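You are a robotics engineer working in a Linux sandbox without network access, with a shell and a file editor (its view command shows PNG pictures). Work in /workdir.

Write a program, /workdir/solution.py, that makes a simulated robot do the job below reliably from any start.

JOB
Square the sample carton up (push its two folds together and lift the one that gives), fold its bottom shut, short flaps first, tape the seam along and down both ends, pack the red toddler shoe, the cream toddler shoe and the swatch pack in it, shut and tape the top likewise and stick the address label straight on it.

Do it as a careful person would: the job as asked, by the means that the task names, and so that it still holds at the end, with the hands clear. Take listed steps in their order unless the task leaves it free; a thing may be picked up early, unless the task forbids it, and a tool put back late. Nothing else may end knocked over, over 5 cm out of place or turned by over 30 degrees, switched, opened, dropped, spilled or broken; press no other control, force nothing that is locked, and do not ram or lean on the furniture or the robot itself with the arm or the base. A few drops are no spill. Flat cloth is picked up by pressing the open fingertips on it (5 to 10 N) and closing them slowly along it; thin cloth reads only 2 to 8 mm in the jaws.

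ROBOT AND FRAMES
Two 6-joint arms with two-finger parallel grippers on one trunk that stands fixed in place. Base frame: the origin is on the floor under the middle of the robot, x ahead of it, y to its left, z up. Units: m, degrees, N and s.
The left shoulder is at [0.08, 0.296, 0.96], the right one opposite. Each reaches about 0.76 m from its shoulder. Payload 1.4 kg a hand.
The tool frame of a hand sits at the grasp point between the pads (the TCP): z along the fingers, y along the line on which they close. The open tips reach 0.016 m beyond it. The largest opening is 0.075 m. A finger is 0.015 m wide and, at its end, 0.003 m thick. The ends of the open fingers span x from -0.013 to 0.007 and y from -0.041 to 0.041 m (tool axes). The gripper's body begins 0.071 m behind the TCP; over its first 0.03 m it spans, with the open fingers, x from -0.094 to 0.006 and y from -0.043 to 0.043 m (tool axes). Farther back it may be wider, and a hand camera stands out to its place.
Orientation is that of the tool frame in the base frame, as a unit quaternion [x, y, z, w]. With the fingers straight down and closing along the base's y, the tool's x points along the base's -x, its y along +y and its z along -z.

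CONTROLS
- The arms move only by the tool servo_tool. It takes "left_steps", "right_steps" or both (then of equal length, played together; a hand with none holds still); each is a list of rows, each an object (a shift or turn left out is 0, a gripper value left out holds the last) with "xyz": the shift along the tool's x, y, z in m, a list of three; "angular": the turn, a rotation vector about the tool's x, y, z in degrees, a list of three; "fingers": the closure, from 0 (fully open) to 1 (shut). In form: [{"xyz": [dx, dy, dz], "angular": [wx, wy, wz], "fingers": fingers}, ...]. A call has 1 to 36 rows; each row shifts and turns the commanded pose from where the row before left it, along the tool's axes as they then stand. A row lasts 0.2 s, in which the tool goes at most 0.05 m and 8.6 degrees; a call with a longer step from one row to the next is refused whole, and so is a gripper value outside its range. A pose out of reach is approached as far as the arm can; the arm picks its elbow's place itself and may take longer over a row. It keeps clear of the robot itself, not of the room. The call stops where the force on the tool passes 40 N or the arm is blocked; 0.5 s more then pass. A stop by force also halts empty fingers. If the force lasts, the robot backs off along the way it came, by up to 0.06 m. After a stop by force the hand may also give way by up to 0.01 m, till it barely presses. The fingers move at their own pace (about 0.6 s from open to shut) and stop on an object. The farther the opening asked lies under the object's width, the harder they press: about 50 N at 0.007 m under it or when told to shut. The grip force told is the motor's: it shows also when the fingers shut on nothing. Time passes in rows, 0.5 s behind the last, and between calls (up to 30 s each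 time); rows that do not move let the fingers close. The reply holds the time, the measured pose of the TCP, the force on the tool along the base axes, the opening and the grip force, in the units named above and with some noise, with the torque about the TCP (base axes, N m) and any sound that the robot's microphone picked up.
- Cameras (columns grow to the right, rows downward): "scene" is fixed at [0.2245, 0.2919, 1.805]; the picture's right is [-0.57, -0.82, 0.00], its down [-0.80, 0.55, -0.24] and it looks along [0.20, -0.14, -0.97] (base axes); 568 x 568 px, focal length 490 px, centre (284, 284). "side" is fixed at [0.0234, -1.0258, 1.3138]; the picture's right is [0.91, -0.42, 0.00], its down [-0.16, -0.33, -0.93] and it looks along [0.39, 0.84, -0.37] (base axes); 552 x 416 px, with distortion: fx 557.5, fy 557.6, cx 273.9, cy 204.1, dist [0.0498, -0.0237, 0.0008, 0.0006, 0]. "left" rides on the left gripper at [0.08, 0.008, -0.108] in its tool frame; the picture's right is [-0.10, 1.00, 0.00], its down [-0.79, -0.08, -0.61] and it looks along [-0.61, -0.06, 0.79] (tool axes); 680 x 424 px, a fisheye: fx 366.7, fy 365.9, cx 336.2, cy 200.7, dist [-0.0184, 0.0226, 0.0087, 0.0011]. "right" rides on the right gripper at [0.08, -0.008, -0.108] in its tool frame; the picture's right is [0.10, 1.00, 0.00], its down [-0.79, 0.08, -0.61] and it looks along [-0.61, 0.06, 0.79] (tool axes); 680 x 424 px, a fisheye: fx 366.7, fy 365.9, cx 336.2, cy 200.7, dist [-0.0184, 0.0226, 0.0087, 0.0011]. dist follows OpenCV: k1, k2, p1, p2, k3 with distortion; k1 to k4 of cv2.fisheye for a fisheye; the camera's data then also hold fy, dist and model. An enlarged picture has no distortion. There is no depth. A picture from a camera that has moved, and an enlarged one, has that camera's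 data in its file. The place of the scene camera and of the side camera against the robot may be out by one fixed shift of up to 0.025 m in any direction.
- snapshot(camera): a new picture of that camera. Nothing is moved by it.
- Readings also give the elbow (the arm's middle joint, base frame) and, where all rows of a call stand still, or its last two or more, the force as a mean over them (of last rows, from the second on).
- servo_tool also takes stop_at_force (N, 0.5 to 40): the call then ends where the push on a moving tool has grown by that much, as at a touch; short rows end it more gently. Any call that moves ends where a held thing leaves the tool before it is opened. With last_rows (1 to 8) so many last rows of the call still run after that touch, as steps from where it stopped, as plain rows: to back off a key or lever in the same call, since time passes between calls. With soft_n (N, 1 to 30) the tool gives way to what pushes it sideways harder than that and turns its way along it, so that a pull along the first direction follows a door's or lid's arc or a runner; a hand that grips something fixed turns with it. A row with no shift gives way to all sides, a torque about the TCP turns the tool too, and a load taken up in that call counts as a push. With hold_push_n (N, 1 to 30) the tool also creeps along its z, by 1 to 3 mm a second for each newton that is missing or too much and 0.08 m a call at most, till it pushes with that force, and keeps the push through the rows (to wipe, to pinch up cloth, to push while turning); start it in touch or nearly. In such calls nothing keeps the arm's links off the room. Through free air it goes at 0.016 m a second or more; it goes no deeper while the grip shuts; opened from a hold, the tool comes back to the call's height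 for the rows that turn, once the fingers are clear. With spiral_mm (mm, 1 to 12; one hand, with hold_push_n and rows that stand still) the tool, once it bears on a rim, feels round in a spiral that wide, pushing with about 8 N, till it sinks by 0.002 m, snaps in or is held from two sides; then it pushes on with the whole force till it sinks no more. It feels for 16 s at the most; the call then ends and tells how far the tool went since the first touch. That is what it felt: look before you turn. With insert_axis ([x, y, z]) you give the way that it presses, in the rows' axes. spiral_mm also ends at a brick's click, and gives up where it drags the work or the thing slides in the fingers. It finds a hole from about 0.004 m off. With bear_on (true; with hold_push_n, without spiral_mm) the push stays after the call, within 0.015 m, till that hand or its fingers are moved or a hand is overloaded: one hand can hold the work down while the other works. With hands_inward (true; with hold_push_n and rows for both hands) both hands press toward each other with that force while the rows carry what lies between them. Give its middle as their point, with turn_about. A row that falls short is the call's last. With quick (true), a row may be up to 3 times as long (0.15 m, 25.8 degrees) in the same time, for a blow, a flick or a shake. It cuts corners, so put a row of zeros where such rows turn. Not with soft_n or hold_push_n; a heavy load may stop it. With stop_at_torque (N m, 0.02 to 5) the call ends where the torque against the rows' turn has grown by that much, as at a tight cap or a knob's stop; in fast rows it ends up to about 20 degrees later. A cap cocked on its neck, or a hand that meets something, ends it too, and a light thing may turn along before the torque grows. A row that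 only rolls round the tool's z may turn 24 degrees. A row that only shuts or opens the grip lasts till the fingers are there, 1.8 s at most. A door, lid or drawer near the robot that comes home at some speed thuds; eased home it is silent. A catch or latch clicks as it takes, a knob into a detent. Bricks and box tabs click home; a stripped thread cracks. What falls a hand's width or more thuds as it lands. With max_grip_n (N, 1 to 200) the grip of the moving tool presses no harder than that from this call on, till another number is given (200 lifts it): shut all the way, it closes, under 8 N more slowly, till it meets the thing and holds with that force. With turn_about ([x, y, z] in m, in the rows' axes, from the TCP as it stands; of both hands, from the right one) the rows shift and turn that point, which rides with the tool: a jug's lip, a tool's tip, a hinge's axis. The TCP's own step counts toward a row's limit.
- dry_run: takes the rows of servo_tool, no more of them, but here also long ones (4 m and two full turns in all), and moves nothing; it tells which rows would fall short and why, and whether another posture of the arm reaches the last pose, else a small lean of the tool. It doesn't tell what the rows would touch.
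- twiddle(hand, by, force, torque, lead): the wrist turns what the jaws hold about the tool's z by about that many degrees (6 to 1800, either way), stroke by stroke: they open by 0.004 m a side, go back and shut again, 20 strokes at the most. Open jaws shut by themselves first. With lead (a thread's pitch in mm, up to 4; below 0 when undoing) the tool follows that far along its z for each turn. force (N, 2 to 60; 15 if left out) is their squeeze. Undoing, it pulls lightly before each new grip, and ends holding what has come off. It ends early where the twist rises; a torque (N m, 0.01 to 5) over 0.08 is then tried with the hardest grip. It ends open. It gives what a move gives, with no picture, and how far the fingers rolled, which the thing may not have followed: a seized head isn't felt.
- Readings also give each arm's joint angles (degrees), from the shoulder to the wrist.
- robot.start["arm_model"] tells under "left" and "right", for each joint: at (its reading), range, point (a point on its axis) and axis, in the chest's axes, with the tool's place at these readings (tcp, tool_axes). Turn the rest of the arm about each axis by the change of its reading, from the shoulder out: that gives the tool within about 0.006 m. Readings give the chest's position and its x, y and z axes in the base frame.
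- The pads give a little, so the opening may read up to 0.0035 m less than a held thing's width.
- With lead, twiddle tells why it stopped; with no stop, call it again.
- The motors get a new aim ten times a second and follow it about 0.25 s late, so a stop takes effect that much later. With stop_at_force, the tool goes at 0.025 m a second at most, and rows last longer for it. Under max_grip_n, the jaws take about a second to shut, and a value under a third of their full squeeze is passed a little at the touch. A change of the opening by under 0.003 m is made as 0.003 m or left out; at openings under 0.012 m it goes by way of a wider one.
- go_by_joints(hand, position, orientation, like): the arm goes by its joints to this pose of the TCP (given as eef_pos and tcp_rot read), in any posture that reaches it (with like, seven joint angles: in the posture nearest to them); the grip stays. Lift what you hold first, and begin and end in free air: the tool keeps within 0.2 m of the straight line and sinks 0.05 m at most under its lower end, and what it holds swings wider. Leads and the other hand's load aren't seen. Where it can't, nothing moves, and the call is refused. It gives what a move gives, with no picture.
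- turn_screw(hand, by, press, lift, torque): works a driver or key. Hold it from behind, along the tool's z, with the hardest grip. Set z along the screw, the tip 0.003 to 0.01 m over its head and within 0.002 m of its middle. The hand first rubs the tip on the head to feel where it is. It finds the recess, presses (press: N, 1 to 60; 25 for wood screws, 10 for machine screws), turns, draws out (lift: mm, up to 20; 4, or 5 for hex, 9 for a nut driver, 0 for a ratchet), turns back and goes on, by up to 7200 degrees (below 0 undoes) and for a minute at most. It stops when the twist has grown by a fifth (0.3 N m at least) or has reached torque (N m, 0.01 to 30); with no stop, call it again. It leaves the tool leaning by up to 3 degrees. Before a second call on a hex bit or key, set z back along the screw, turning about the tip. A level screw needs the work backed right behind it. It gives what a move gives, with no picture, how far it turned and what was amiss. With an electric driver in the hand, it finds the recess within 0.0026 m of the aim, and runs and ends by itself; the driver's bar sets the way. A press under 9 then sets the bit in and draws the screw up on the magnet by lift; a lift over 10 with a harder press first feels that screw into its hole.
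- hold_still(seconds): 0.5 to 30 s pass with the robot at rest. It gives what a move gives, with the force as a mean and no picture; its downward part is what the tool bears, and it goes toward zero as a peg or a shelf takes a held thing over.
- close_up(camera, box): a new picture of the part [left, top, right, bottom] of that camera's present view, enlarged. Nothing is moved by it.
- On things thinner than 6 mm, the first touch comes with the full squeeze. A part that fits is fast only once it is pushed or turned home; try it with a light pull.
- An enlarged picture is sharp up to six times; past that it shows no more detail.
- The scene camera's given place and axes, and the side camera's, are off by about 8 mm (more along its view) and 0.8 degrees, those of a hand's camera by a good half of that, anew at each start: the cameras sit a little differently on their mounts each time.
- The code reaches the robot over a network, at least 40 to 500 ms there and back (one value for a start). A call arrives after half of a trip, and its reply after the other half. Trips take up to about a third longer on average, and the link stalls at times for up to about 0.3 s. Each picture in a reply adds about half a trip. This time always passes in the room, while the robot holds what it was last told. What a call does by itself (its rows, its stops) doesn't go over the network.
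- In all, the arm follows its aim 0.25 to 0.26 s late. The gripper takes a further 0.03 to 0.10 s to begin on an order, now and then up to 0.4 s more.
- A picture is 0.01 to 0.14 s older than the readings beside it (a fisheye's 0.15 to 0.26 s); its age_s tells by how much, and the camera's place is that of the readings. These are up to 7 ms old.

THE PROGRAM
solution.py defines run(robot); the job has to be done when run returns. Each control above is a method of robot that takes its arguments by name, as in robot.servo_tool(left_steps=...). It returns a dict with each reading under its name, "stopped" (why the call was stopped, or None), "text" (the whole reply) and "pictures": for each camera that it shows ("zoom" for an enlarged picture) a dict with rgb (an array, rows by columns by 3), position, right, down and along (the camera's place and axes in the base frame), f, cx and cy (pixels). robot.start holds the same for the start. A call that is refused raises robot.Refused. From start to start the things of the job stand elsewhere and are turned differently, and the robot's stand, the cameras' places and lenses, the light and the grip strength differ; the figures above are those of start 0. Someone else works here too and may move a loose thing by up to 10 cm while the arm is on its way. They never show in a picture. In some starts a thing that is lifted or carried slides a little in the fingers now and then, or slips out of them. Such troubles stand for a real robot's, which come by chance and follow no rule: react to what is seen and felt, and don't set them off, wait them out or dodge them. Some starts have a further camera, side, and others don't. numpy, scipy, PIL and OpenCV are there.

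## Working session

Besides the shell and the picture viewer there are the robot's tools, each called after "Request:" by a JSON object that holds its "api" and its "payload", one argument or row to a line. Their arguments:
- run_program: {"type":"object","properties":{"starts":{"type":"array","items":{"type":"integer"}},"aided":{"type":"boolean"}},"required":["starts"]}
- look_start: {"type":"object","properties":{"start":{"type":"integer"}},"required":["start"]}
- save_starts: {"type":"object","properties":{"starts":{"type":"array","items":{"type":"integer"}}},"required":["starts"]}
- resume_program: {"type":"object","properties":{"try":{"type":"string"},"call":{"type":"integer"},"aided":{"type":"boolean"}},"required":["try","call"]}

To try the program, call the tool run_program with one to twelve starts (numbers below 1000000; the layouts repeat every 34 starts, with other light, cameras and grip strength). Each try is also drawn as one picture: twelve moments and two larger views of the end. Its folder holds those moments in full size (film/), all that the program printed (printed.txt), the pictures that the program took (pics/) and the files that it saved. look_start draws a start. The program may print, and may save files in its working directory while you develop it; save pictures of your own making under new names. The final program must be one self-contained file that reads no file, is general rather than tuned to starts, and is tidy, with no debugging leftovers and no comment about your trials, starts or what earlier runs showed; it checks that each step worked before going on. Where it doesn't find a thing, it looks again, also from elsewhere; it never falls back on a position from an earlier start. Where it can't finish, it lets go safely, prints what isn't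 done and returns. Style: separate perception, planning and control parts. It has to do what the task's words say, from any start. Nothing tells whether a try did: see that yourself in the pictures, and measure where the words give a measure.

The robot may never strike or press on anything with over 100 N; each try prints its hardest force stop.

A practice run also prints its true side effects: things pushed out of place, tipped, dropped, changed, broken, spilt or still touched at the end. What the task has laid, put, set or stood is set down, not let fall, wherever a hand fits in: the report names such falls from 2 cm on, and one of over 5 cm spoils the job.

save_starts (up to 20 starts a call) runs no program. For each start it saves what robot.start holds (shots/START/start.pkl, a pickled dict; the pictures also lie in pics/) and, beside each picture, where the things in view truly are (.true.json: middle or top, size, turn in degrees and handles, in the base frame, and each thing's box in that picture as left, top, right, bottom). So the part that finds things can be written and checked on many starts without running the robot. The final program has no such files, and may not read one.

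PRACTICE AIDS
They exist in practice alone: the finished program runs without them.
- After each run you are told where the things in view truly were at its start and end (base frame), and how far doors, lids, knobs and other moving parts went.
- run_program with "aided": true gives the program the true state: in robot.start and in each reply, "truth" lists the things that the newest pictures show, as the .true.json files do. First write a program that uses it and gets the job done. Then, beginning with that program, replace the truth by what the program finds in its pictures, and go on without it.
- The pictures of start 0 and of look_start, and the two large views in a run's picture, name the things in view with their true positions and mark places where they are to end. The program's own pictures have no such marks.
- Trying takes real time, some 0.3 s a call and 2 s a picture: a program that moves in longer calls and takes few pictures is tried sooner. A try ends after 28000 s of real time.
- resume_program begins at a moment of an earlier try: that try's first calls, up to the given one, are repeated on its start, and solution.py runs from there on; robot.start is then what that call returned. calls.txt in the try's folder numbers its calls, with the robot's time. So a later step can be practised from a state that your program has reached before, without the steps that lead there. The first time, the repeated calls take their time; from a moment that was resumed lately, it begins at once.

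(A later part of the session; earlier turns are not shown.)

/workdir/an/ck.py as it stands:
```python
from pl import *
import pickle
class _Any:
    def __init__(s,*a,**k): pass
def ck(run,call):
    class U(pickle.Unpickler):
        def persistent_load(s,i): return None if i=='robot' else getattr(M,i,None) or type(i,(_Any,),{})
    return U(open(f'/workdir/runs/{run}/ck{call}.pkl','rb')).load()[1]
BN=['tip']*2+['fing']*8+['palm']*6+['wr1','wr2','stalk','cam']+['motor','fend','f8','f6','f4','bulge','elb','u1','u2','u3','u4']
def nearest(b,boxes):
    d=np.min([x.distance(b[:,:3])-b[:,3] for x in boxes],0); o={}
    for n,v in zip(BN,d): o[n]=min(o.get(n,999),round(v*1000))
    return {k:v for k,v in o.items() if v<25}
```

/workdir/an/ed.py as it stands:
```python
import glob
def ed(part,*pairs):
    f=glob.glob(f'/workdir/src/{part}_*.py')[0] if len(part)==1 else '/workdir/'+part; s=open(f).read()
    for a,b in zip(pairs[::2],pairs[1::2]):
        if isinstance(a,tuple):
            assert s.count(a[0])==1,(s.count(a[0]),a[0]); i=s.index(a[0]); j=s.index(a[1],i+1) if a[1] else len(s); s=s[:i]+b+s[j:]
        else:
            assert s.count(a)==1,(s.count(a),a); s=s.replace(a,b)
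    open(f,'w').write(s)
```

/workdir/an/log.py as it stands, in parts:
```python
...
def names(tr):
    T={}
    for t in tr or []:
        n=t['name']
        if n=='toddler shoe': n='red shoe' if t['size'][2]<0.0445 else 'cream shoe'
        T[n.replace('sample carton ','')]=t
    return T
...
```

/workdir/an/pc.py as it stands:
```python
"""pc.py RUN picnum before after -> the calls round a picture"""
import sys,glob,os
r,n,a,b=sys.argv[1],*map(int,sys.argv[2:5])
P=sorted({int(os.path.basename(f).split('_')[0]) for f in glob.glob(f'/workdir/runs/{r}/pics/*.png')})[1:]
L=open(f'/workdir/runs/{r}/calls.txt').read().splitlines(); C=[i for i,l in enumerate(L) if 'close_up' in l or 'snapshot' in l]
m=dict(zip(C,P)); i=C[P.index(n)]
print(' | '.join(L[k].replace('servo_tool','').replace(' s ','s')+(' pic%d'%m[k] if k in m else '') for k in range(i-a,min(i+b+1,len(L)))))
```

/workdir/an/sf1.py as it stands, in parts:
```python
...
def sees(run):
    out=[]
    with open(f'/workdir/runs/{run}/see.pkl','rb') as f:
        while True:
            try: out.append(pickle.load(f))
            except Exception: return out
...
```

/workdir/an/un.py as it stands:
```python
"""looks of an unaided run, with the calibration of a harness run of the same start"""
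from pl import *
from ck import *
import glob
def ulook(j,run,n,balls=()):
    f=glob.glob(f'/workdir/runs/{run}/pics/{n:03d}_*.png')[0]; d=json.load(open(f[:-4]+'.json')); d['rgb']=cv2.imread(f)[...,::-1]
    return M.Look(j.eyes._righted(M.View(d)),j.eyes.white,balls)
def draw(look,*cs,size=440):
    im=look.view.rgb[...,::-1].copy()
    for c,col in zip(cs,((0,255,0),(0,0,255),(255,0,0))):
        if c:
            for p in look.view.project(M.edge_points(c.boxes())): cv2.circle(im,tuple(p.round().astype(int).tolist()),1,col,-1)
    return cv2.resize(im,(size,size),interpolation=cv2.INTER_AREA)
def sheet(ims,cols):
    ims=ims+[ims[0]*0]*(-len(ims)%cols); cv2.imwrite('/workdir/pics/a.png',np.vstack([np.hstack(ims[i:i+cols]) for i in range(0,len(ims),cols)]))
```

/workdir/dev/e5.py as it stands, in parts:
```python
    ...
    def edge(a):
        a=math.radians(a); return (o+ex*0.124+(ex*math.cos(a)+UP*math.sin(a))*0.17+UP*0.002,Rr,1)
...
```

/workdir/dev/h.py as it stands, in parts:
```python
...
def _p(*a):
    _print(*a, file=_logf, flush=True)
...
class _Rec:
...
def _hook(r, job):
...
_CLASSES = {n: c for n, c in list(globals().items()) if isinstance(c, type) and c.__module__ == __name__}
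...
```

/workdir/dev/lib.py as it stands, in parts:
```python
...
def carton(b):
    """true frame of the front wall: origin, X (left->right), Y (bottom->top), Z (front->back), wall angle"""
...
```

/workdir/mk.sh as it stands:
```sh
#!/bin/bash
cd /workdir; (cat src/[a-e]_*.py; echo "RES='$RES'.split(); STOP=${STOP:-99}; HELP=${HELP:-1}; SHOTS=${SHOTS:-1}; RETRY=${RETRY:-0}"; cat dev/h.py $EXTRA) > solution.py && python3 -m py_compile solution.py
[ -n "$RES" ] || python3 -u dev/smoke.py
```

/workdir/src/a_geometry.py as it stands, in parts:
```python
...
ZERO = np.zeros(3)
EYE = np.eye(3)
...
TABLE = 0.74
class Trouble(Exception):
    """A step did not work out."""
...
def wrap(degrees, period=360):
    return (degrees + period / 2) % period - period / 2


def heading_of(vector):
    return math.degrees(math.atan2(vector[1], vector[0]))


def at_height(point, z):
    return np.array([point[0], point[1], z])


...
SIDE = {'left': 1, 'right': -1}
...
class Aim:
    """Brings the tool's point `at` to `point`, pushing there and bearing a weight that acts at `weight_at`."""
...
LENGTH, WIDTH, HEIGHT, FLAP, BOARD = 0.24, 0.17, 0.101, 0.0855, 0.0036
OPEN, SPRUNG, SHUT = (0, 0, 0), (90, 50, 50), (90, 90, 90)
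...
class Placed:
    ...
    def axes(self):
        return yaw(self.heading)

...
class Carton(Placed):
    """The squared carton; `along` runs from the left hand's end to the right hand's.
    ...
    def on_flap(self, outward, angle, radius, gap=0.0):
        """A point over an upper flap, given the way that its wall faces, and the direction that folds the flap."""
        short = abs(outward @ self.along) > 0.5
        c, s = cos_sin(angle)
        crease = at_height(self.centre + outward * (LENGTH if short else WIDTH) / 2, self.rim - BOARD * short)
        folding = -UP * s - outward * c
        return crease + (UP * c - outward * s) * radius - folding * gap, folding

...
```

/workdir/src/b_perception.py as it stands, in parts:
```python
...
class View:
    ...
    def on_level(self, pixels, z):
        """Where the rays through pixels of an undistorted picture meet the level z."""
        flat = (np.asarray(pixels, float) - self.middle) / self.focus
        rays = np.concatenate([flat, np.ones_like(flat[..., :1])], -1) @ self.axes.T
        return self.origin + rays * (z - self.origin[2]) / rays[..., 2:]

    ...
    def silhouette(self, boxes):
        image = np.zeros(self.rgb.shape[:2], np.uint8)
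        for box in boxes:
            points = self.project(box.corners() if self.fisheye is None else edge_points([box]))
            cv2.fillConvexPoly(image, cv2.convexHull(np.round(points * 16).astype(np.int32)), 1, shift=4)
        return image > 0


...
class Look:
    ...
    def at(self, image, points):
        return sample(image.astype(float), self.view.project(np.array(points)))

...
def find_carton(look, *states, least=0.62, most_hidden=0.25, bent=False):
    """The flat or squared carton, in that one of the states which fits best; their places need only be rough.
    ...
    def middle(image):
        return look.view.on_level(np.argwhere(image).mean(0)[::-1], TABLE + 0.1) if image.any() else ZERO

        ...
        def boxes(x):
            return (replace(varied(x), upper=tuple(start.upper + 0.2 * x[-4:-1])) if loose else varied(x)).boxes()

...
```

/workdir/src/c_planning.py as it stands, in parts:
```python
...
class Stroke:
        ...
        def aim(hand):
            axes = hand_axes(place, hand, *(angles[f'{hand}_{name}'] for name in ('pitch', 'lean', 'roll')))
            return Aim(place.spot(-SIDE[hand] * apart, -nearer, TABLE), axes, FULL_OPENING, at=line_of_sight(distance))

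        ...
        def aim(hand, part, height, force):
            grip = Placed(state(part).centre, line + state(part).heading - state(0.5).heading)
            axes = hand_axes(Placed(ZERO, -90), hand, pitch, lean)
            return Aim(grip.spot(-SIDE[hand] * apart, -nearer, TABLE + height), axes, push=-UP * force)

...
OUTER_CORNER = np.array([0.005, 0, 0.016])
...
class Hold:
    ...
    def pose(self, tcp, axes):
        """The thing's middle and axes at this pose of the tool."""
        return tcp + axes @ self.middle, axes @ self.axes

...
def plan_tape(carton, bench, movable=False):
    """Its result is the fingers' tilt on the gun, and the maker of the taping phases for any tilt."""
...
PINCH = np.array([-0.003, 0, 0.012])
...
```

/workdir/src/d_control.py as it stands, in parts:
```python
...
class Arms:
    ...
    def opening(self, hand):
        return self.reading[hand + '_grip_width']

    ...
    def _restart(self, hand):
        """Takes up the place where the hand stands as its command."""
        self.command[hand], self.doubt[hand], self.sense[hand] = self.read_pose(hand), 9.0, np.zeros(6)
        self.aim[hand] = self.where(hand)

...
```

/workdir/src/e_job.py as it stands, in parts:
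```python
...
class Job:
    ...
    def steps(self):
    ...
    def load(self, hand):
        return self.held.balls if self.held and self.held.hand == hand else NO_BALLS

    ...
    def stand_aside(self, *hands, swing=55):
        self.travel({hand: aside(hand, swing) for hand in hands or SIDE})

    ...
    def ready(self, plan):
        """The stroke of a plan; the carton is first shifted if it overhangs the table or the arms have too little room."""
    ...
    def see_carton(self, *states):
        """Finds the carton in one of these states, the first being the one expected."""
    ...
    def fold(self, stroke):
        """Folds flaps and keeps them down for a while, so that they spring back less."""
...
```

View /workdir/pics/a.png

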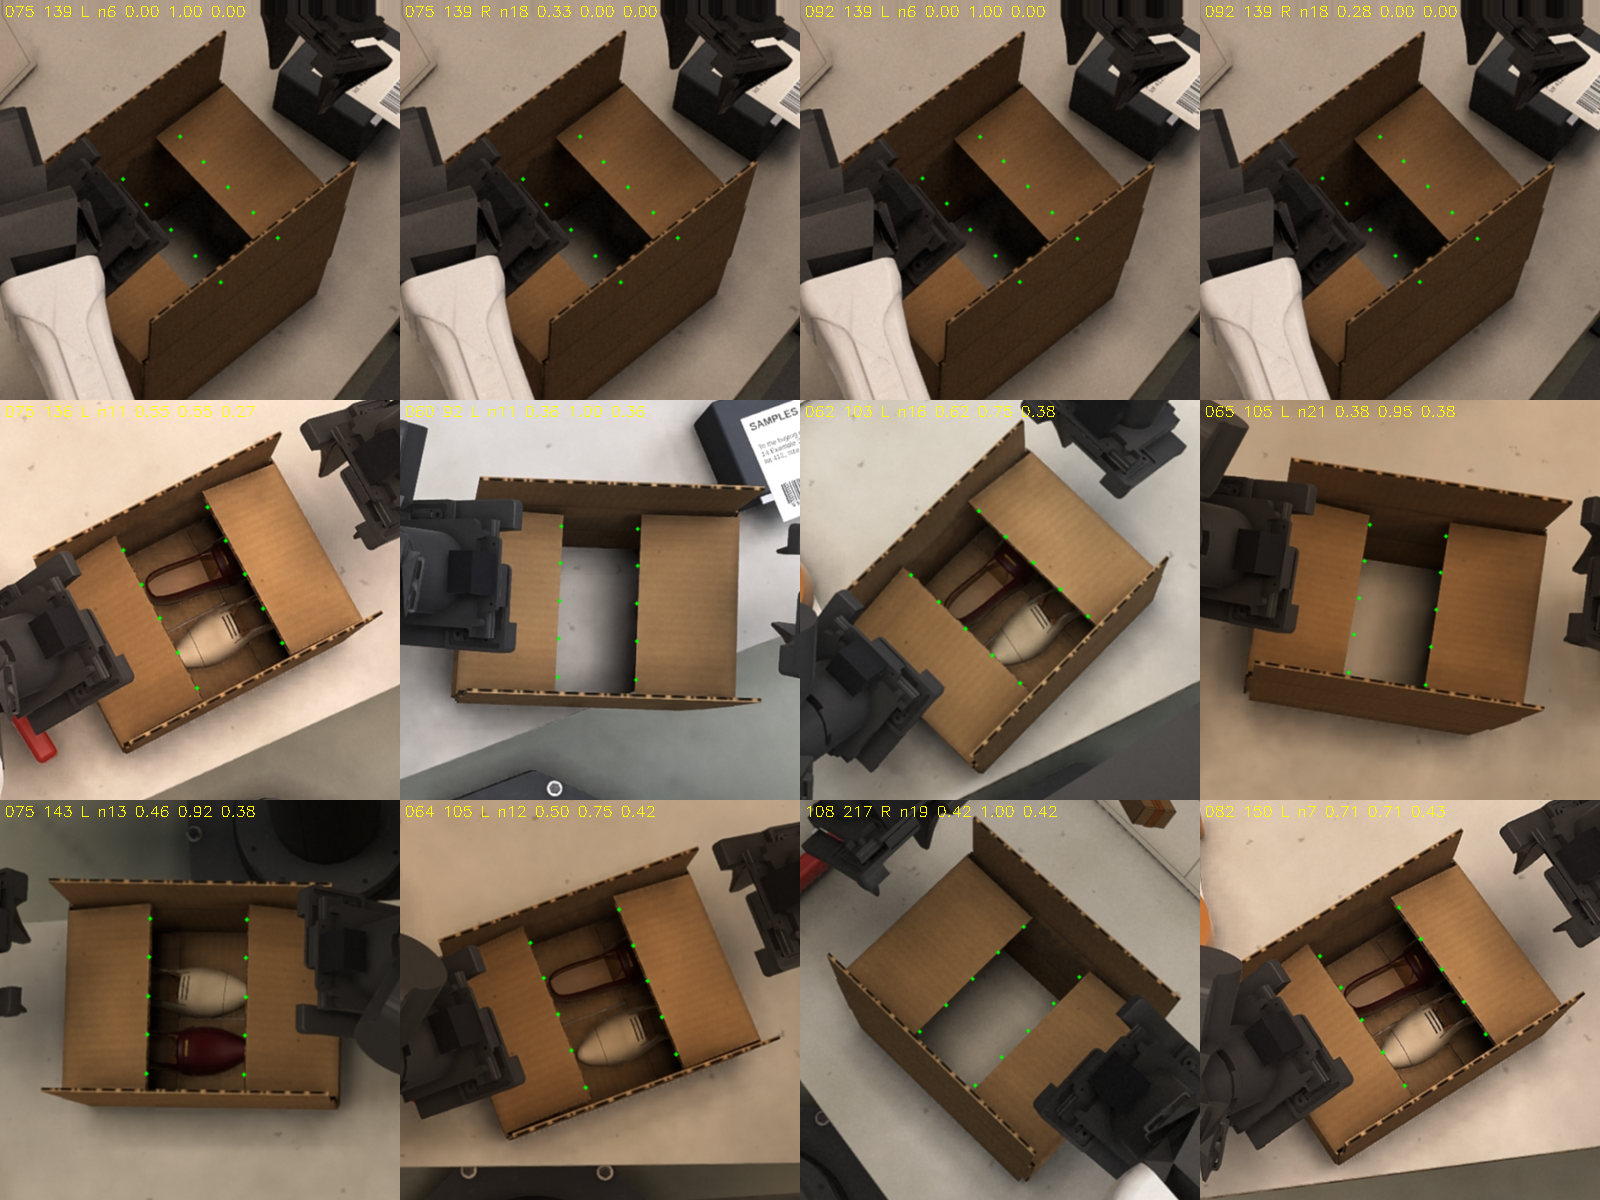

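```bash
cd /workdir/an && python3 - <<'EOF'
from ed import ed
ed('b','''def find_gun(look):''','''def short_flap_down(look, carton, outward):
    """Whether plain card shows where the folded short flap on the side `outward` should be, and ends at its free edge."""
    long_flaps = [box for box in carton.boxes() if box.centre[2] > carton.top and abs(box.axes[:, 0] @ carton.along) > 0.5]
    line = [carton.on_flap(outward, carton.upper[0], radius)[0] for radius in (*np.linspace(0.025, FLAP - 0.014, 6), FLAP + 0.014)]
    lines = line + np.linspace(-0.42, 0.42, 21)[:, None, None] * carton.across * WIDTH
    seen = (look.at(look.hidden | look.view.silhouette(long_flaps), lines) < 0.5).all(1)
    card, level = look.at(look.card, lines) > 0.5, np.log(look.at(look.bright, lines))
    plain = card[:, :-1].all(1) & (np.ptp(level[:, :-1], axis=1) < 0.2)
    ends = ~card[:, -1] | (level[:, -1] < level[:, -2] - 0.2)
    return (plain & ends & seen).sum() > max(0.38 * seen.sum(), 3)


def find_gun(look):''')
ed('e','''    def long_flap_angles(self):''','''    def see_short_flaps_down(self):
        for swing in (None, 60, 95):
            if swing:
                self.stand_aside(swing=swing)
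                self.see_carton(self.carton)
            look = self.look(self.carton.middle, 0.25)
            if all(short_flap_down(look, self.carton, way * self.carton.along) for way in (-1, 1)):
                return
        raise Trouble('a short flap still stands')

    def long_flap_angles(self):''',
'''            self.fold(self.ready(partial(plan_short_flaps, bend=bend, backing=backing)))
''','''            self.fold(self.ready(partial(plan_short_flaps, bend=bend, backing=backing)))
        self.see_short_flaps_down()
''')
EOF
cat > sf7.py <<'EOF'
from sf2 import *
import sf2
sf2.feats=lambda look,c,o:(float(short_flap_down(look,c,o)),)
if __name__=='__main__':
    F=sum(Pool(2).map(one,range(len(D))),[])
    for low in (0,90):
        for w in (0,1):
            for pos in (1,0):
                G=[f for f in F if f[1]==w and f[2]==low and (f[3]>55)==pos]
                print('top' if low else 'bottom','LR'[w],'down' if pos else 'UP  ',len(G),'judged down',sum(g[4][0] for g in G))
EOF
python3 sf7.py; cat ../dev/smoke.py; grep -n "flap_angle\|taped" fake2.py fake*.py | head; python3 pc.py 112_start239 418 14 3;  python3 pc.py 112_start237 625 24 3
```

```text
bottom L down 101 judged down 96.0
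bottom L UP   104 judged down 0.0
bottom R down 141 judged down 137.0
bottom R UP   135 judged down 0.0
top L down 59 judged down 49.0
top L UP   27 judged down 0.0
top R down 71 judged down 70.0
top R UP   79 judged down 0.0
import runpy,pickle,os,tempfile
os.chdir(tempfile.mkdtemp())
class R:
    class Refused(Exception): pass
    start=pickle.load(open('/workdir/shots/0/start.pkl','rb'))
    def servo_tool(s,**k): print('smoke ok'); os._exit(0)
runpy.run_path('/workdir/solution.py')['run'](R())
fake2.py:21:    j.see_carton=sc; j.see_thing=lambda n,*a:j.bench.things[n]; j.look=lambda *a:None; m.find_label_on_carton=lambda l,c,*a:(m.label_on(c,0),c); m.find_label_on_feeder=lambda l:None; j.hand_view=lambda h:None; m.is_background=lambda v:False; m.find_held_gun=lambda *a:(0,m.ZERO); m.find_carton=lambda *a,**k:None; m.taped=lambda *a:[True]*12; j.holds=lambda *a:True; j.long_flap_angles=lambda:j.carton.upper[1:]
fake.py:21:    j.see_carton=sc; j.see_thing=lambda n,*a:j.bench.things[n]; j.look=lambda *a:None; m.find_label_on_carton=lambda l,c:(m.label_on(c,0),c); m.find_label_on_feeder=lambda l:None; j.hand_view=lambda h:None; m.is_background=lambda v:False; m.find_held_gun=lambda *a:(0,m.ZERO); m.find_carton=lambda *a,**k:None; m.taped=lambda *a:[True]*12; j.holds=lambda *a:True; j.long_flap_angles=lambda:j.carton.upper[1:]
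fake2.py:21:    j.see_carton=sc; j.see_thing=lambda n,*a:j.bench.things[n]; j.look=lambda *a:None; m.find_label_on_carton=lambda l,c,*a:(m.label_on(c,0),c); m.find_label_on_feeder=lambda l:None; j.hand_view=lambda h:None; m.is_background=lambda v:False; m.find_held_gun=lambda *a:(0,m.ZERO); m.find_carton=lambda *a,**k:None; m.taped=lambda *a:[True]*12; j.holds=lambda *a:True; j.long_flap_angles=lambda:j.carton.upper[1:]
357 971.3s | 358 972.8s | 359 973.9s | 360 978.6s | 361 978.8sclose_up pic407 | 362 987.0s | 363 987.2sclose_up pic409 | 364 994.7s | 365 996.2s | 366 998.5s | 367 1002.0s | 368 1016.7shold_still | 369 1019.0s | 370 1021.1s | 371 1021.2sclose_up pic418 | 372 1029.2s | 373 1029.3sclose_up pic420 | 374 1042.6s
546 1519.8s | 547 1521.1s | 548 1523.0s | 549 1529.5s | 550 1531.3s | 551 1533.0s | 552 1533.2sclose_up pic607 | 553 1540.3s | 554 1548.3s | 555 1550.5s | 556 1552.1s | 557 1553.4s | 558 1554.6s | 559 1556.3s | 560 1557.6s | 561 1558.9s | 562 1560.1s | 563 1561.2shold_still | 564 1566.6s | 565 1574.5s | 566 1580.4s | 567 1581.7s | 568 1581.8sclose_up pic623 | 569 1585.0s | 570 1585.2sclose_up pic625 | 571 1588.4s | 572 1591.7s | 573 1591.8sclose_up pic628
```

```bash
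cd /workdir && sed -i 's/j.long_flap_angles=lambda/j.see_short_flaps_down=lambda:None; j.long_flap_angles=lambda/' an/fake2.py && STOP=2 HELP=0 SHOTS=0 RETRY=1 ./mk.sh
```

```text
smoke ok
```

Request:
{"api": "run_program", "payload": {
  "starts": [237,239],
  "aided": true
}}

```text
start 237: the program ran to its end; ended at 122 s after 52 calls; force stops 0; side effects: none; picture: runs/113_start237/film.png
truly, at the start (base frame, m): toddler shoe middle [0.411, 0.28, 0.762], turned -3.0 degrees; sample carton inside top [0.409, -0.027, 0.828], turned -95.0 degrees; toddler shoe middle [0.394, 0.431, 0.763], turned 3.0 degrees; swatch pack middle [0.647, 0.357, 0.752], turned 126.0 degrees; address label middle [0.384, -0.416, 0.815], turned -95.0 degrees; label feeder middle [0.41, -0.418, 0.777], turned -95.0 degrees; sample carton right bottom flap middle [0.345, -0.227, 0.745], turned to -0.0 degrees (shut 90.0, open 0.0); sample carton back bottom flap middle [0.345, -0.191, 0.752], turned to 0.0 degrees (shut 90.0, open 0.0); sample carton right wall middle [0.435, -0.235, 0.745], turned to 2.0 degrees (shut 90.0, open 0.0); sample carton back wall middle [0.438, -0.2, 0.752], turned to 178.0 degrees (shut 90.0, open 0.0); sample carton back top flap middle [0.532, -0.208, 0.752], turned to 0.0 degrees (shut 90.0, open 0.0); cream jar middle [0.252, -0.801, 0.763], turned -95.0 degrees
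truly, at the end (base frame, m): sample carton middle [0.449, -0.092, 0.742], turned -94.0 degrees; toddler shoe middle [0.411, 0.28, 0.762], turned -3.0 degrees; sample carton inside top [0.405, -0.088, 0.828], turned -94.0 degrees; toddler shoe middle [0.394, 0.431, 0.763], turned 3.0 degrees; swatch pack middle [0.647, 0.357, 0.752], turned 126.0 degrees; address label middle [0.384, -0.416, 0.815], turned -95.0 degrees; sample carton left wall middle [0.459, 0.035, 0.828], turned to 93.7 degrees (shut 90.0, open 0.0); sample carton right wall middle [0.441, -0.208, 0.829], turned to 93.7 degrees (shut 90.0, open 0.0); red tape gun middle [0.488, 0.162, 0.769], turned 8.0 degrees; sample carton left bottom flap middle [0.369, 0.042, 0.828], turned to -0.0 degrees (shut 90.0, open 0.0); sample carton right bottom flap middle [0.351, -0.201, 0.828], turned to -0.0 degrees (shut 90.0, open 0.0); sample carton left top flap middle [0.549, 0.029, 0.828], turned to -0.0 degrees (shut 90.0, open 0.0); sample carton right top flap middle [0.53, -0.214, 0.828], turned to 0.0 degrees (shut 90.0, open 0.0); sample carton back wall middle [0.45, -0.081, 0.915], turned to 86.3 degrees (shut 90.0, open 0.0); sample carton back bottom flap middle [0.357, -0.073, 0.915], turned to 0.1 degrees (shut 90.0, open 0.0); sample carton back top flap middle [0.544, -0.088, 0.915], turned to 0.1 degrees (shut 90.0, open 0.0)
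truly, parts that move: sample carton right bottom flap turns from 90 (shut) to 0 (open) degrees: -0 at the start, -0 to -0 on the way, -0 at the end; sample carton back bottom flap turns from 90 (shut) to 0 (open) degrees: 0 at the start, 0 to 0.1 on the way, 0.1 at the end; sample carton right wall turns from 90 (shut) to 0 (open) degrees: 2 at the start, 2 to 135 on the way, 93.7 at the end; sample carton back wall turns from 90 (shut) to 0 (open) degrees: 178 at the start, 45 to 178 on the way, 86.3 at the end; sample carton back top flap turns from 90 (shut) to 0 (open) degrees: 0 at the start, 0 to 0.1 on the way, 0.1 at the end; sample carton left bottom flap turns from 90 (shut) to 0 (open) degrees: 0 at the start, 0 to 0 on the way, -0 at the end; sample carton front bottom flap turns from 90 (shut) to 0 (open) degrees: 0 at the start, 0 to 0.1 on the way, 0.1 at the end; sample carton left wall turns from 90 (shut) to 0 (open) degrees: 2 at the start, 2 to 135 on the way, 93.7 at the end
done 121.5

start 239: the program ran to its end; ended at 134 s after 51 calls; force stops 0; side effects: none; picture: runs/113_start239/film.png
truly, at the start (base frame, m): toddler shoe middle [0.366, 0.262, 0.762], turned -2.0 degrees; sample carton inside top [0.425, -0.1, 0.828], turned -112.0 degrees; toddler shoe middle [0.345, 0.365, 0.763], turned 159.0 degrees; swatch pack middle [0.547, 0.306, 0.752], turned -155.0 degrees; address label middle [0.267, -0.503, 0.815], turned -83.0 degrees; label feeder middle [0.293, -0.5, 0.777], turned -83.0 degrees; red tape gun middle [0.432, 0.109, 0.769], turned 4.0 degrees; sample carton right bottom flap middle [0.306, -0.273, 0.745], turned to -0.0 degrees (shut 90.0, open 0.0); sample carton right wall middle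 [0.39, -0.307, 0.745], turned to 2.0 degrees (shut 90.0, open 0.0); sample carton back bottom flap middle [0.316, -0.239, 0.752], turned to 0.0 degrees (shut 90.0, open 0.0); sample carton back wall middle [0.403, -0.274, 0.752], turned to 178.0 degrees (shut 90.0, open 0.0); sample carton left bottom flap middle [0.396, -0.051, 0.749], turned to 0.0 degrees (shut 90.0, open 0.0); sample carton right top flap middle [0.473, -0.341, 0.745], turned to -0.0 degrees (shut 90.0, open 0.0); sample carton front bottom flap middle [0.379, -0.082, 0.742], turned to 0.0 degrees (shut 90.0, open 0.0); sample carton back top flap middle [0.49, -0.309, 0.752], turned to 0.0 degrees (shut 90.0, open 0.0); sample carton left wall middle [0.479, -0.084, 0.749], turned to 2.0 degrees (shut 90.0, open 0.0)
truly, at the end (base frame, m): sample carton middle [0.451, -0.171, 0.742], turned -111.0 degrees; toddler shoe middle [0.366, 0.262, 0.762], turned -2.0 degrees; sample carton inside top [0.409, -0.155, 0.828], turned -111.0 degrees; toddler shoe middle [0.345, 0.365, 0.763], turned 159.0 degrees; swatch pack middle [0.547, 0.306, 0.752], turned -155.0 degrees; address label middle [0.267, -0.503, 0.815], turned -83.0 degrees; label feeder middle [0.293, -0.5, 0.777], turned -83.0 degrees; sample carton right bottom flap middle [0.325, -0.248, 0.828], turned to -0.0 degrees (shut 90.0, open 0.0); sample carton right wall middle [0.41, -0.28, 0.829], turned to 93.6 degrees (shut 90.0, open 0.0); sample carton right top flap middle [0.494, -0.311, 0.828], turned to -0.0 degrees (shut 90.0, open 0.0); sample carton back bottom flap middle [0.367, -0.127, 0.915], turned to 0.0 degrees (shut 90.0, open 0.0); sample carton back wall middle [0.454, -0.161, 0.915], turned to 86.4 degrees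 (shut 90.0, open 0.0); cream jar middle [0.191, -0.845, 0.763], turned -96.0 degrees
truly, parts that move: sample carton right bottom flap turns from 90 (shut) to 0 (open) degrees: -0 at the start, -0 to -0 on the way, -0 at the end; sample carton right wall turns from 90 (shut) to 0 (open) degrees: 2 at the start, 2 to 135 on the way, 93.6 at the end; sample carton back bottom flap turns from 90 (shut) to 0 (open) degrees: 0 at the start, 0 to 0 on the way, 0 at the end; sample carton back wall turns from 90 (shut) to 0 (open) degrees: 178 at the start, 45 to 178 on the way, 86.4 at the end; sample carton left bottom flap turns from 90 (shut) to 0 (open) degrees: 0 at the start, 0 to 0 on the way, -0 at the end; sample carton right top flap turns from 90 (shut) to 0 (open) degrees: -0 at the start, -0 to -0 on the way, -0 at the end; sample carton front bottom flap turns from 90 (shut) to 0 (open) degrees: 0 at the start, 0 to 0.1 on the way, 0.1 at the end; sample carton back top flap turns from 90 (shut) to 0 (open) degrees: 0 at the start, 0 to 0 on the way, 0 at the end
done 133.9
```

```bash
cd /workdir && ls runs/113_start23?/ck*; cd an; python3 - <<'EOF'
from un import *
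import glob
for s,run,ns,st in ((239,'112_start239',(409,420),None),(237,'112_start237',(625,),Carton(ZERO,-95,SHUT,SHUT))):
    c=max(int(f.split('ck')[1][:-4]) for f in glob.glob(f'/workdir/runs/113_start{s}/ck*.pkl')); j=ck(f'113_start{s}',c)
    for n in ns:
        look=ulook(j,run,n); v=look.view
        k=st or Carton(ZERO,-90,(66,0,0) if n>410 else OPEN,SHUT)
        k=find_carton(look,replace(k,centre=at_height(v.on_level(np.array(v.rgb.shape[1::-1])/2,k.middle[2]),TABLE)))
        print(s,c,n,k, k.upper[0]==66 and [short_flap_down(look,k,w*k.along) for w in (-1,1)])
EOF
```

```text
runs/113_start237/ck0.pkl
runs/113_start237/ck32.pkl
runs/113_start239/ck0.pkl
runs/113_start239/ck29.pkl
239 29 409 Carton(centre=array([ 0.3413, -0.0805,  0.74  ]), heading=np.float64(-74.2946844047201), upper=(0, 0, 0), lower=(90, 90, 90), lying=False, shear=0.0) False
239 29 420 Carton(centre=array([ 0.3594, -0.1437,  0.74  ]), heading=np.float64(-73.6900678511195), upper=(66, 0, 0), lower=(90, 90, 90), lying=False, shear=0.0) [np.False_, np.False_]
237 32 625 Carton(centre=array([ 0.539 , -0.0507,  0.74  ]), heading=np.float64(-95.29083357415475), upper=(90, 90, 90), lower=(90, 90, 90), lying=False, shear=0.0) False
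```

```bash
cd /workdir && cat > dev/x239.py <<'EOF'
def run(robot):
    global _logf
    _logf = open('trace.txt', 'w'); r = _Rec(robot, 0)
    class U(_pk.Unpickler):
        def persistent_load(s, i): return r if i == 'robot' else _CLASSES[i]
    first, job, _T = U(open(f'/workdir/runs/{RES[0]}/ck{RES[1]}.pkl', 'rb')).load()
    a = job.arms; a.reading = robot.start
    for h in SIDE: a.aim[h] = Aim(ZERO, EYE, a.opening(h), at=OUTER_CORNER); a._restart(h)
    globals()['print'] = _print2; _hook(r, job); _p('=== 11 x')
    for n in ('red shoe', 'cream shoe', 'swatch pack'): del job.bench.things[n]
    job.station = plan_tape(Carton(np.array([0.4, job.bench.things['gun'].centre[1] - 0.25, TABLE]), -85, SHUT), job.bench, movable=True).place
    job.carton = Carton(np.array([0.3594, -0.1437, 0.74]), -73.7, (66, 0, 0), SHUT)
    fold = Job.fold
    def skip(self, stroke): Job.fold = fold
    Job.fold = skip
    for i, (name, step) in list(enumerate(job.steps()))[11:]:
        _p('===', i, name); step()
EOF
RES="113_start239 29" EXTRA=dev/x239.py HELP=0 SHOTS=0 RETRY=1 ./mk.sh
```

```text
(no output)
```

Request:
{"api": "resume_program", "payload": {
  "try": "112_start239",
  "call": 372,
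  "aided": true
}}

```text
start 239: the program ran to its end; ended at 1764 s after 260 calls; force stops 0; side effects: none; picture: runs/114_start239/film.png
truly, at the start (base frame, m): toddler shoe middle [0.366, 0.262, 0.762], turned -2.0 degrees; sample carton inside top [0.425, -0.1, 0.828], turned -112.0 degrees; toddler shoe middle [0.345, 0.365, 0.763], turned 159.0 degrees; swatch pack middle [0.547, 0.306, 0.752], turned -155.0 degrees; address label middle [0.267, -0.503, 0.815], turned -83.0 degrees; label feeder middle [0.293, -0.5, 0.777], turned -83.0 degrees; red tape gun middle [0.432, 0.109, 0.769], turned 4.0 degrees; sample carton right bottom flap middle [0.306, -0.273, 0.745], turned to -0.0 degrees (shut 90.0, open 0.0); sample carton right wall middle [0.39, -0.307, 0.745], turned to 2.0 degrees (shut 90.0, open 0.0); sample carton back bottom flap middle [0.316, -0.239, 0.752], turned to 0.0 degrees (shut 90.0, open 0.0); sample carton back wall middle [0.403, -0.274, 0.752], turned to 178.0 degrees (shut 90.0, open 0.0); sample carton left bottom flap middle [0.396, -0.051, 0.749], turned to 0.0 degrees (shut 90.0, open 0.0); sample carton right top flap middle [0.473, -0.341, 0.745], turned to -0.0 degrees (shut 90.0, open 0.0); sample carton front bottom flap middle [0.379, -0.082, 0.742], turned to 0.0 degrees (shut 90.0, open 0.0); sample carton back top flap middle [0.49, -0.309, 0.752], turned to 0.0 degrees (shut 90.0, open 0.0); sample carton left wall middle [0.479, -0.084, 0.749], turned to 2.0 degrees (shut 90.0, open 0.0)
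truly, at the end (base frame, m): sample carton middle [0.319, -0.147, 0.792], turned 61.0 degrees; toddler shoe middle [0.381, -0.133, 0.768], turned 61.0 degrees; sample carton inside top [0.395, -0.189, 0.748], turned 61.0 degrees; toddler shoe middle [0.441, -0.167, 0.768], turned -116.0 degrees; swatch pack middle [0.363, -0.26, 0.76], turned 64.0 degrees; address label middle [0.361, -0.164, 0.845], turned -30.0 degrees; label feeder middle [0.293, -0.5, 0.777], turned -83.0 degrees; sample carton left wall middle [0.337, -0.294, 0.792], turned to 89.1 degrees (shut 90.0, open 0.0); sample carton left top flap middle [0.357, -0.256, 0.839], turned to 90.0 degrees (shut 90.0, open 0.0); cream jar middle [0.191, -0.845, 0.763], turned -96.0 degrees; sample carton left bottom flap middle [0.357, -0.256, 0.745], turned to 89.7 degrees (shut 90.0, open 0.0); sample carton front top flap middle [0.357, -0.168, 0.843], turned to 90.2 degrees (shut 90.0, open 0.0); sample carton back top flap middle [0.435, -0.207, 0.843], turned to 90.2 degrees (shut 90.0, open 0.0)
truly, parts that move: sample carton right bottom flap turns from 90 (shut) to 0 (open) degrees: -0 at the start, -0 to 159.7 on the way, 89.7 at the end; sample carton right wall turns from 90 (shut) to 0 (open) degrees: 2 at the start, 2 to 135 on the way, 89.1 at the end; sample carton back bottom flap turns from 90 (shut) to 0 (open) degrees: 0 at the start, -4.2 to 90.7 on the way, 90 at the end; sample carton back wall turns from 90 (shut) to 0 (open) degrees: 178 at the start, 45 to 178 on the way, 90.9 at the end; sample carton left bottom flap turns from 90 (shut) to 0 (open) degrees: 0 at the start, 0 to 165.3 on the way, 89.7 at the end; sample carton right top flap turns from 90 (shut) to 0 (open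) degrees: -0 at the start, -0 to 115 on the way, 90 at the end; sample carton front bottom flap turns from 90 (shut) to 0 (open) degrees: 0 at the start, 0 to 91 on the way, 90 at the end; sample carton back top flap turns from 90 (shut) to 0 (open) degrees: 0 at the start, -25.3 to 90.3 on the way, 90.2 at the end
Trying again: a short flap still stands.
```

```bash
cd /workdir; grep -v "pic " runs/114_start239/trace.txt | sed -n '1,/=== 13/p' | cut -c1-150 | grep -v "settle\|travel" | head -70; grep "label over" runs/114_start239/trace.txt
```

```text
=== 11 x
=== 11 fold the short top flaps
  2 1040s come.handle              l[-1 -1 2] r[3 0 1] c[351 -144 792] h-73 t89 w89 b:90,90,90,90 t:11,37,1,0  
  5 1045s handle.SQUEEZE           l[-4 5 -7]f7 r[7 -2 3]f7 c[351 -145 792] h-74 t89 w89 b:90,90,90,90 t:11,37,1,0  
  6 1048s handle.WORK              l[-1 5 -8]f7 r[7 -2 2]f7 c[355 -125 792] h-90 t89 w89 b:90,90,90,90 t:11,37,1,-  
  7 1050s handle.EASE              l[-2 1 -2] r[2 2 -1] c[355 -125 792] h-90 t89 w89 b:89,89,90,90 t:11,37,1,-  
  8 1052s handle.GO                l[-2 0 -2] r[1 0 0] c[355 -125 792] h-90 t89 w89 b:89,89,-,90 t:11,37,1,0  
   SEE carton 1.9s NONE   
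   SEE carton 1.6s NONE   
   SEE carton 0.7s [363 -123] -90.4   
   PLAN strain 0.08
   SEE carton 0.8s NONE   
   SEE carton 0.9s NONE   
   SEE carton 0.8s NONE   
   SEE carton 0.3s [367 -120] -90.1   
   SEE carton 1.1s NONE   
   SEE carton 1.0s NONE   
   SEE carton 0.8s NONE   
   SEE carton 0.3s [367 -119] -90.8   
!! Trying again: a short flap still stands.
 29 1096s draw_back.let_go         l[-1 -10 -2] r[-2 8 -2] b:-,-,-,- t:-,-,-,-  
   SEE carton 0.9s NONE   
   SEE carton 0.8s NONE   
   SEE carton 0.3s [363 -123] -90.4   
   PLAN strain 0.03
 37 1118s come.handle              l[-1 -2 -1] r[0 -1 -1] c[355 -125 792] h-90 t89 w89 b:89,-,90,90 t:11,37,1,0  
 38 1120s handle.WORK              l[9 -4 9]f7 r[-4 2 0]f7 c[355 -125 792] h-89 t89 w89 b:89,-,90,90 t:11,37,-20,-25  
 39 1123s handle.EASE              l[-5 -2 0] r[-5 2 0] c[355 -125 792] h-89 t89 w89 b:89,-,90,90 t:11,37,-7,-9  
 40 1124s handle.GO                l[-2 0 2] r[-3 1 -1] c[355 -125 792] h-89 t89 w89 b:89,-,90,90 t:11,37,-7,-9  
   SEE carton 0.3s NONE   
   SEE carton 1.8s NONE   
   SEE carton 0.7s [368 -120] -89.3   
   PLAN strain 0.00
 47 1147s come.push_flaps.fold     l[-5 -2 0] r[0 1 0] c[355 -125 792] h-89 t89 w89 b:89,89,90,- t:11,37,-7,-9  
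 50 1152s push_flaps.fold.BEGIN    l[0 -1 0]f1 r[4 -4 1]f1 c[355 -125 792] h-89 t89 w89 b:89,89,-,- t:11,38,-7,-9  
 51 1155s push_flaps.fold.WORK     l[-1 -1 1] r[4 6 4]f4 c[355 -126 792] h-89 t89 w89 b:89,89,90,90 t:11,113,-7,-  
 53 1172s fold.EASE                l[-2 -2 0] r[0 0 1] c[355 -126 792] h-89 t89 w89 b:89,89,-,- t:11,69,-7,-9  
 54 1174s fold.GO                  l[2 0 2] r[0 2 1] c[355 -126 792] h-89 t89 w89 b:89,-,90,- t:11,69,-7,-9  
   SEE carton 0.8s NONE   
   SEE carton 0.9s NONE   
   SEE carton 0.7s NONE   
   SEE carton 0.6s [362 -124] -89.8   
   PLAN strain 0.02
 61 1195s come.push_flaps.fold     l[-2 -1 -1] r[-1 1 1] c[355 -126 792] h-89 t89 w89 b:-,89,90,90 t:11,69,-7,-9  
 62 1198s push_flaps.fold.BEGIN    l[-2 -7 -1]f1 r[-2 2 1]f1 c[355 -119 792] h-90 t89 w89 b:89,89,90,- t:29,69,-7,-9  
 63 1201s push_flaps.fold.WORK     l[-2 -13 1]f4 r[-1 2 1] c[355 -119 792] h-90 t89 w89 b:89,89,90,90 t:114,69,-7,-  
 65 1218s fold.EASE                l[-3 -2 3] r[-1 2 1] c[355 -119 792] h-90 t89 w89 b:89,89,90,- t:68,69,-7,-9  
 66 1220s fold.GO                  l[-2 -1 -1] r[-1 1 -2] c[355 -118 792] h-90 t89 w89 b:-,89,90,90 t:68,69,-7,-9  
   SEE carton 0.9s NONE   
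   SEE carton 0.9s NONE   
   SEE carton 0.4s [362 -118] -90.2   
=== 12 fold the long top flaps
   PLAN strain 0.64
 74 1243s come.push_flaps.straddle l[-1 -1 0] r[-2 1 -1] c[355 -119 792] h-90 t89 w89 b:89,89,90,- t:68,69,-7,-9  
 75 1247s push_flaps.straddle      l[-6 -5 1] r[-4 4 2] c[355 -119 792] h-90 t89 w89 b:89,89,90,- t:94,98,-3,-9  
 76 1251s push_flaps.straddle      l[-3 -5 7]f4 r[2 4 4]f4 c[341 -117 792] h-90 t89 w89 b:89,89,90,90 t:99,98,55,-  
 77 1256s push_flaps.straddle      l[-2 -7 11]f8 r[-1 1 -1] c[341 -117 792] h-90 t89 w89 b:89,-,90,90 t:98,87,55,-9  
   SEE carton 0.2s [349 -115] -90.6 err [8 2] 0.4  
 81 1270s come.push_flaps.fold     r[1 0 2] c[341 -117 792] h-90 t89 w89 b:89,89,90,- t:98,87,55,-9  
 82 1272s push_flaps.fold.TAKE OVER r[-8 1 1]f8 c[341 -117 792] h-90 t89 w89 b:89,89,90,- t:98,87,56,-9  
 83 1277s push_flaps.fold.YIELD    l[-1 1 -6] c[341 -117 792] h-90 t89 w89 b:-,89,90,90 t:88,87,56,-9  
 84 1279s push_flaps.fold.PRESS    r[-11 3 2]f18 c[341 -117 792] h-90 t89 w89 b:-,89,90,90 t:90,90,90,-9  
 86 1287s come.push_flaps.fold     l[1 0 0] c[341 -117 792] h-90 t89 w89 b:89,89,90,90 t:90,90,90,-9  
 87 1292s push_flaps.fold.FOLD     l[0 1 1]f8 r[-10 3 2]f18 c[341 -117 792] h-90 t89 w89 b:-,89,90,90 t:90,90,90,90  
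 89 1310s fold.EASE                l[-1 1 0] r[-3 3 0] c[341 -117 792] h-90 t89 w89 b:-,89,90,90 t:88,88,52,52  
 90 1311s fold.GO                  l[-1 1 -2] r[-1 1 -1] c[341 -117 792] h-90 t89 w89 b:-,89,90,90 t:88,88,52,52  
   SEE carton 0.2s NONE   
   SEE carton 0.1s [349 -116] -90.8 err [8 1] 0.2  
=== 13 tape the top
   SEE label over [7 -44] z16 t13 dh 2.3 true dh 2.8 [369 -174] -116.8 err [8 -2] -0.8  
   SEE label over [2 -48] z18 t15 dh 0.2 true dh 0.8 [369 -169] -118.8 err [9 -3] -0.8  
   SEE label over [1 -48] z1 t0 dh -1.6 true dh -1.2 [370 -164] -120.4 err [9 0] -0.4  
   SEE label over [1 -48] z0 t0 dh -1.6 true dh -1.2 [370 -164] -120.4 err [9 0] -0.4  
```

```bash
cd /workdir && cp -r src bak/src_c25a && sed -n '/def pose/,/def lag/p' src/d_control.py; sed -n '/^class Box/,/^class Placed/p' src/a_geometry.py; grep -n "PINCH" src/a_geometry.py src/c_planning.py | head -3; cd an && cat > lb1.py <<'EOF'
"""held-label looks of aided runs with the hand's pose and the final heading"""
from ck import *
from sf1 import sees
import glob
from multiprocessing import Pool
def one(run):
    S=[s for s in sees(run) if s[0]=='label over']
    if len(S)<2: return []
    cks=sorted(int(f.split('ck')[-1][:-4]) for f in glob.glob(f'/workdir/runs/{run}/ck*.pkl'))
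    if not cks: return []
    try: j=ck(run,cks[-1])
    except Exception as e: return []
    L=load(run); first=L[0][1]['call']; out=[]
    for name,o,ax,white,balls,call,args,f,t in S:
        i=call-first; e=L[i]
        rd=next(x[2] for x in L[i::-1] if 'right_joint angles' in x[2] or 'right_eef_pos' in x[2])
        j.arms.reading=rd; tcp,R=j.arms.pose('right')
        out.append(dict(run=run,call=call,pic=dict(list(e[2]['pictures'].values())[0]),o=o,ax=ax,white=white,balls=balls,carton=args[0][1],tcp=tcp,R=R,open=rd['right_grip_width'],truth=names(e[2].get('truth')).get('address label')))
    return out
if __name__=='__main__':
    R=[d.split('/')[3] for d in sorted(glob.glob('/workdir/runs/*/see.pkl')) if int(d.split('/')[3][:3])>=60]
    D=[o for o in Pool(2).map(one,R) if o]; pickle.dump(D,open('/tmp/lb.pkl','wb')); print(len(D))
    for o in D:
        s=''
        for d in o:
            c=Carton(**d['carton']); p=d['tcp']+d['R']@PINCH; z=d['R'][:,2]
            if d['open']<.003 and np.linalg.norm(p-c.middle)<.16: s+=' | h%d skew %d dip %d'%((p[2]-c.top)*1000,wrap(heading_of(z)-c.heading-180),-math.degrees(math.asin(z[2])))
        if s: print(o[0]['run'],s)
EOF
python3 lb1.py
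```

```text
    def pose(self, hand):
        """Pose of the tool, with the measured error of the readings taken out."""
        offsets, shift = self.error[hand]
        tcp, axes, _, _ = forward(hand, self.joints(hand) + offsets)
        return tcp + shift, axes

    def point(self, hand):
        """Where the aimed point of the tool has got to."""
        tcp, axes = self.pose(hand)
        return tcp + axes @ self.aim[hand].at

    def lag(self, hand):
class Box:
    centre: np.ndarray
    axes: np.ndarray
    half: tuple

    def distance(self, points):
        """Signed distance of points from the box."""
        beyond = np.abs((points - self.centre) @ self.axes) - self.half
        return np.linalg.norm(beyond.clip(0), axis=-1) + beyond.max(-1).clip(None, 0)

    def corners(self):
        signs = np.array(list(itertools.product((-1, 1), repeat=3)))
        return self.centre + (signs * self.half) @ self.axes.T


# --- The arms ---

SIDE = {'left': 1, 'right': -1}
JOINT_LOW = np.array([-148, -88, 2, -88, 2, -118.0])
JOINT_HIGH = np.array([173, 118, 175, 88, 178, 118.0])
SHOULDER_OFFSET, UPPER_ARM, FOREARM, FOREARM_CRANK, WRIST_LINK = 0.02, 0.264, 0.25224, 13.76, 0.0739
WRIST_TO_TCP = np.array([0.0441, 0, 0.1664])
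TIPS = np.array([0, 0, 0.016])
FULL_OPENING = 0.075


def arm_base(hand):
    return np.array([0.06, 0.3 * SIDE[hand], 0.96])


def forward(hand, joints):
    """TCP, tool axes, elbow and end of the forearm for one or many sets of joint angles."""
    side = SIDE[hand]
    q = np.moveaxis(np.asarray(joints, float), -1, 0)
    swing = turn(UP, -side * q[0])
    out = swing[..., 0]

    def link(pitch):
        pitch = np.radians(pitch)[..., None]
        return out * np.sin(pitch) + UP * np.cos(pitch)

    elbow = arm_base(hand) + out * SHOULDER_OFFSET + UPPER_ARM * link(q[1])
    forearm_end = elbow + FOREARM * link(q[1] + q[2] - FOREARM_CRANK)
    pitch = q[1] + q[2] + q[3]
    axes = swing @ turn(LEFTWARD, pitch) @ turn(AHEAD, side * (90 - q[4])) @ turn(UP, -side * q[5])
    return forearm_end + WRIST_LINK * link(pitch) + axes @ WRIST_TO_TCP, axes, elbow, forearm_end


def inverse(hand, tcp, axes):
    """Joint angles for one or many tool poses, and how many degrees they keep from the arm's limits."""
    side = SIDE[hand]
    wrist = tcp - axes @ WRIST_TO_TCP - arm_base(hand)
    swing = np.degrees(np.arctan2(wrist[..., 1], wrist[..., 0]))
    local = turn(UP, -swing) @ axes
    x, z = local[..., 0], local[..., 2]
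    pitch = (np.arctan2(z[..., 0], z[..., 2]) + np.pi / 4) % (2 * np.pi) - np.pi / 4
    unrolled = np.stack([np.cos(pitch), 0 * pitch, -np.sin(pitch)], -1)
    roll = np.arctan2((x * np.cross(z, unrolled)).sum(-1), (x * unrolled).sum(-1))
    out = np.hypot(wrist[..., 0], wrist[..., 1]) - SHOULDER_OFFSET - WRIST_LINK * np.sin(pitch)
    rise = wrist[..., 2] - WRIST_LINK * np.cos(pitch)
    reach = np.hypot(out, rise)
    bend = np.arccos(np.clip((reach ** 2 - UPPER_ARM ** 2 - FOREARM ** 2) / (2 * UPPER_ARM * FOREARM), -1, 0.998))
    shoulder = np.arctan2(out, rise) - np.arctan2(FOREARM * np.sin(bend), UPPER_ARM + FOREARM * np.cos(bend))
    elbow = bend + math.radians(FOREARM_CRANK)
    sideways = np.pi / 2 + side * np.arcsin(np.clip(z[..., 1], -1, 1))
    joints = np.degrees(np.stack([0 * roll, shoulder, elbow, pitch - shoulder - elbow, sideways, -side * roll], -1))
    joints[..., 0] = -side * swing
    slack = np.minimum(joints - JOINT_LOW, JOINT_HIGH - joints).min(-1)
    return joints, np.minimum(slack, (UPPER_ARM + FOREARM - 0.003 - reach) * 800)


def jacobian(hand, joints):
    """Motion of the tool (m and rad, base axes) for each radian of each joint."""
    tcp, axes, _, _ = forward(hand, joints + np.vstack([np.zeros(6), np.eye(6) * 0.01]))
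    return np.vstack([(tcp[1:] - tcp[0]).T, np.radians(rotvec(axes[1:] @ axes[0].T)).T]) / math.radians(0.01)


@dataclass(frozen=True)
class Aim:
    """Brings the tool's point `at` to `point`, pushing there and bearing a weight that acts at `weight_at`."""
    point: np.ndarray
    axes: np.ndarray
    opening: float = 0.0
    push: np.ndarray = field(default_factory=ZERO.copy)
    at: np.ndarray = field(default_factory=TIPS.copy)
    weight: float = 0.0
    weight_at: np.ndarray = field(default_factory=ZERO.copy)

    @property
    def tcp(self):
        return self.point - self.axes @ self.at

    def shifted(self, by, **changes):
        return replace(self, point=self.point + by, **changes)

    def carried(self, old, new):
        """The same aim at work that has gone from one place to another."""
        turned = yaw(new.heading - old.heading)
        return replace(self, point=at_height(new.centre + turned @ (self.point - old.centre), self.point[2]),
                       axes=turned @ self.axes, push=turned @ self.push)

    def toward(self, goal, share):
        start = self.tcp + self.axes @ goal.at
        return replace(goal, point=start + (goal.point - start) * share, axes=slerp(self.axes, goal.axes, share),
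                       push=self.push + (goal.push - self.push) * share,
                       weight=self.weight + (goal.weight - self.weight) * share)


# --- The carton ---

LENGTH, WIDTH, HEIGHT, FLAP, BOARD = 0.24, 0.17, 0.101, 0.0855, 0.0036
OPEN, SPRUNG, SHUT = (0, 0, 0), (90, 50, 50), (90, 90, 90)


@dataclass(frozen=True)
class Placed:
src/c_planning.py:846:PINCH = np.array([-0.003, 0, 0.012])
src/c_planning.py:871:            return Aim(point - way * back, tool_axes(way * c - UP * s, y=UP * flip), opening, -UP * force, PINCH)
76
ERR TypeError Carton.__init__() got an unexpected keyword argument 'slope' <module>:26 <module>:26 c=Carton(**d['carton']); p=d['tcp']+d['R']@PINCH; z=d['R'][:,2]
```

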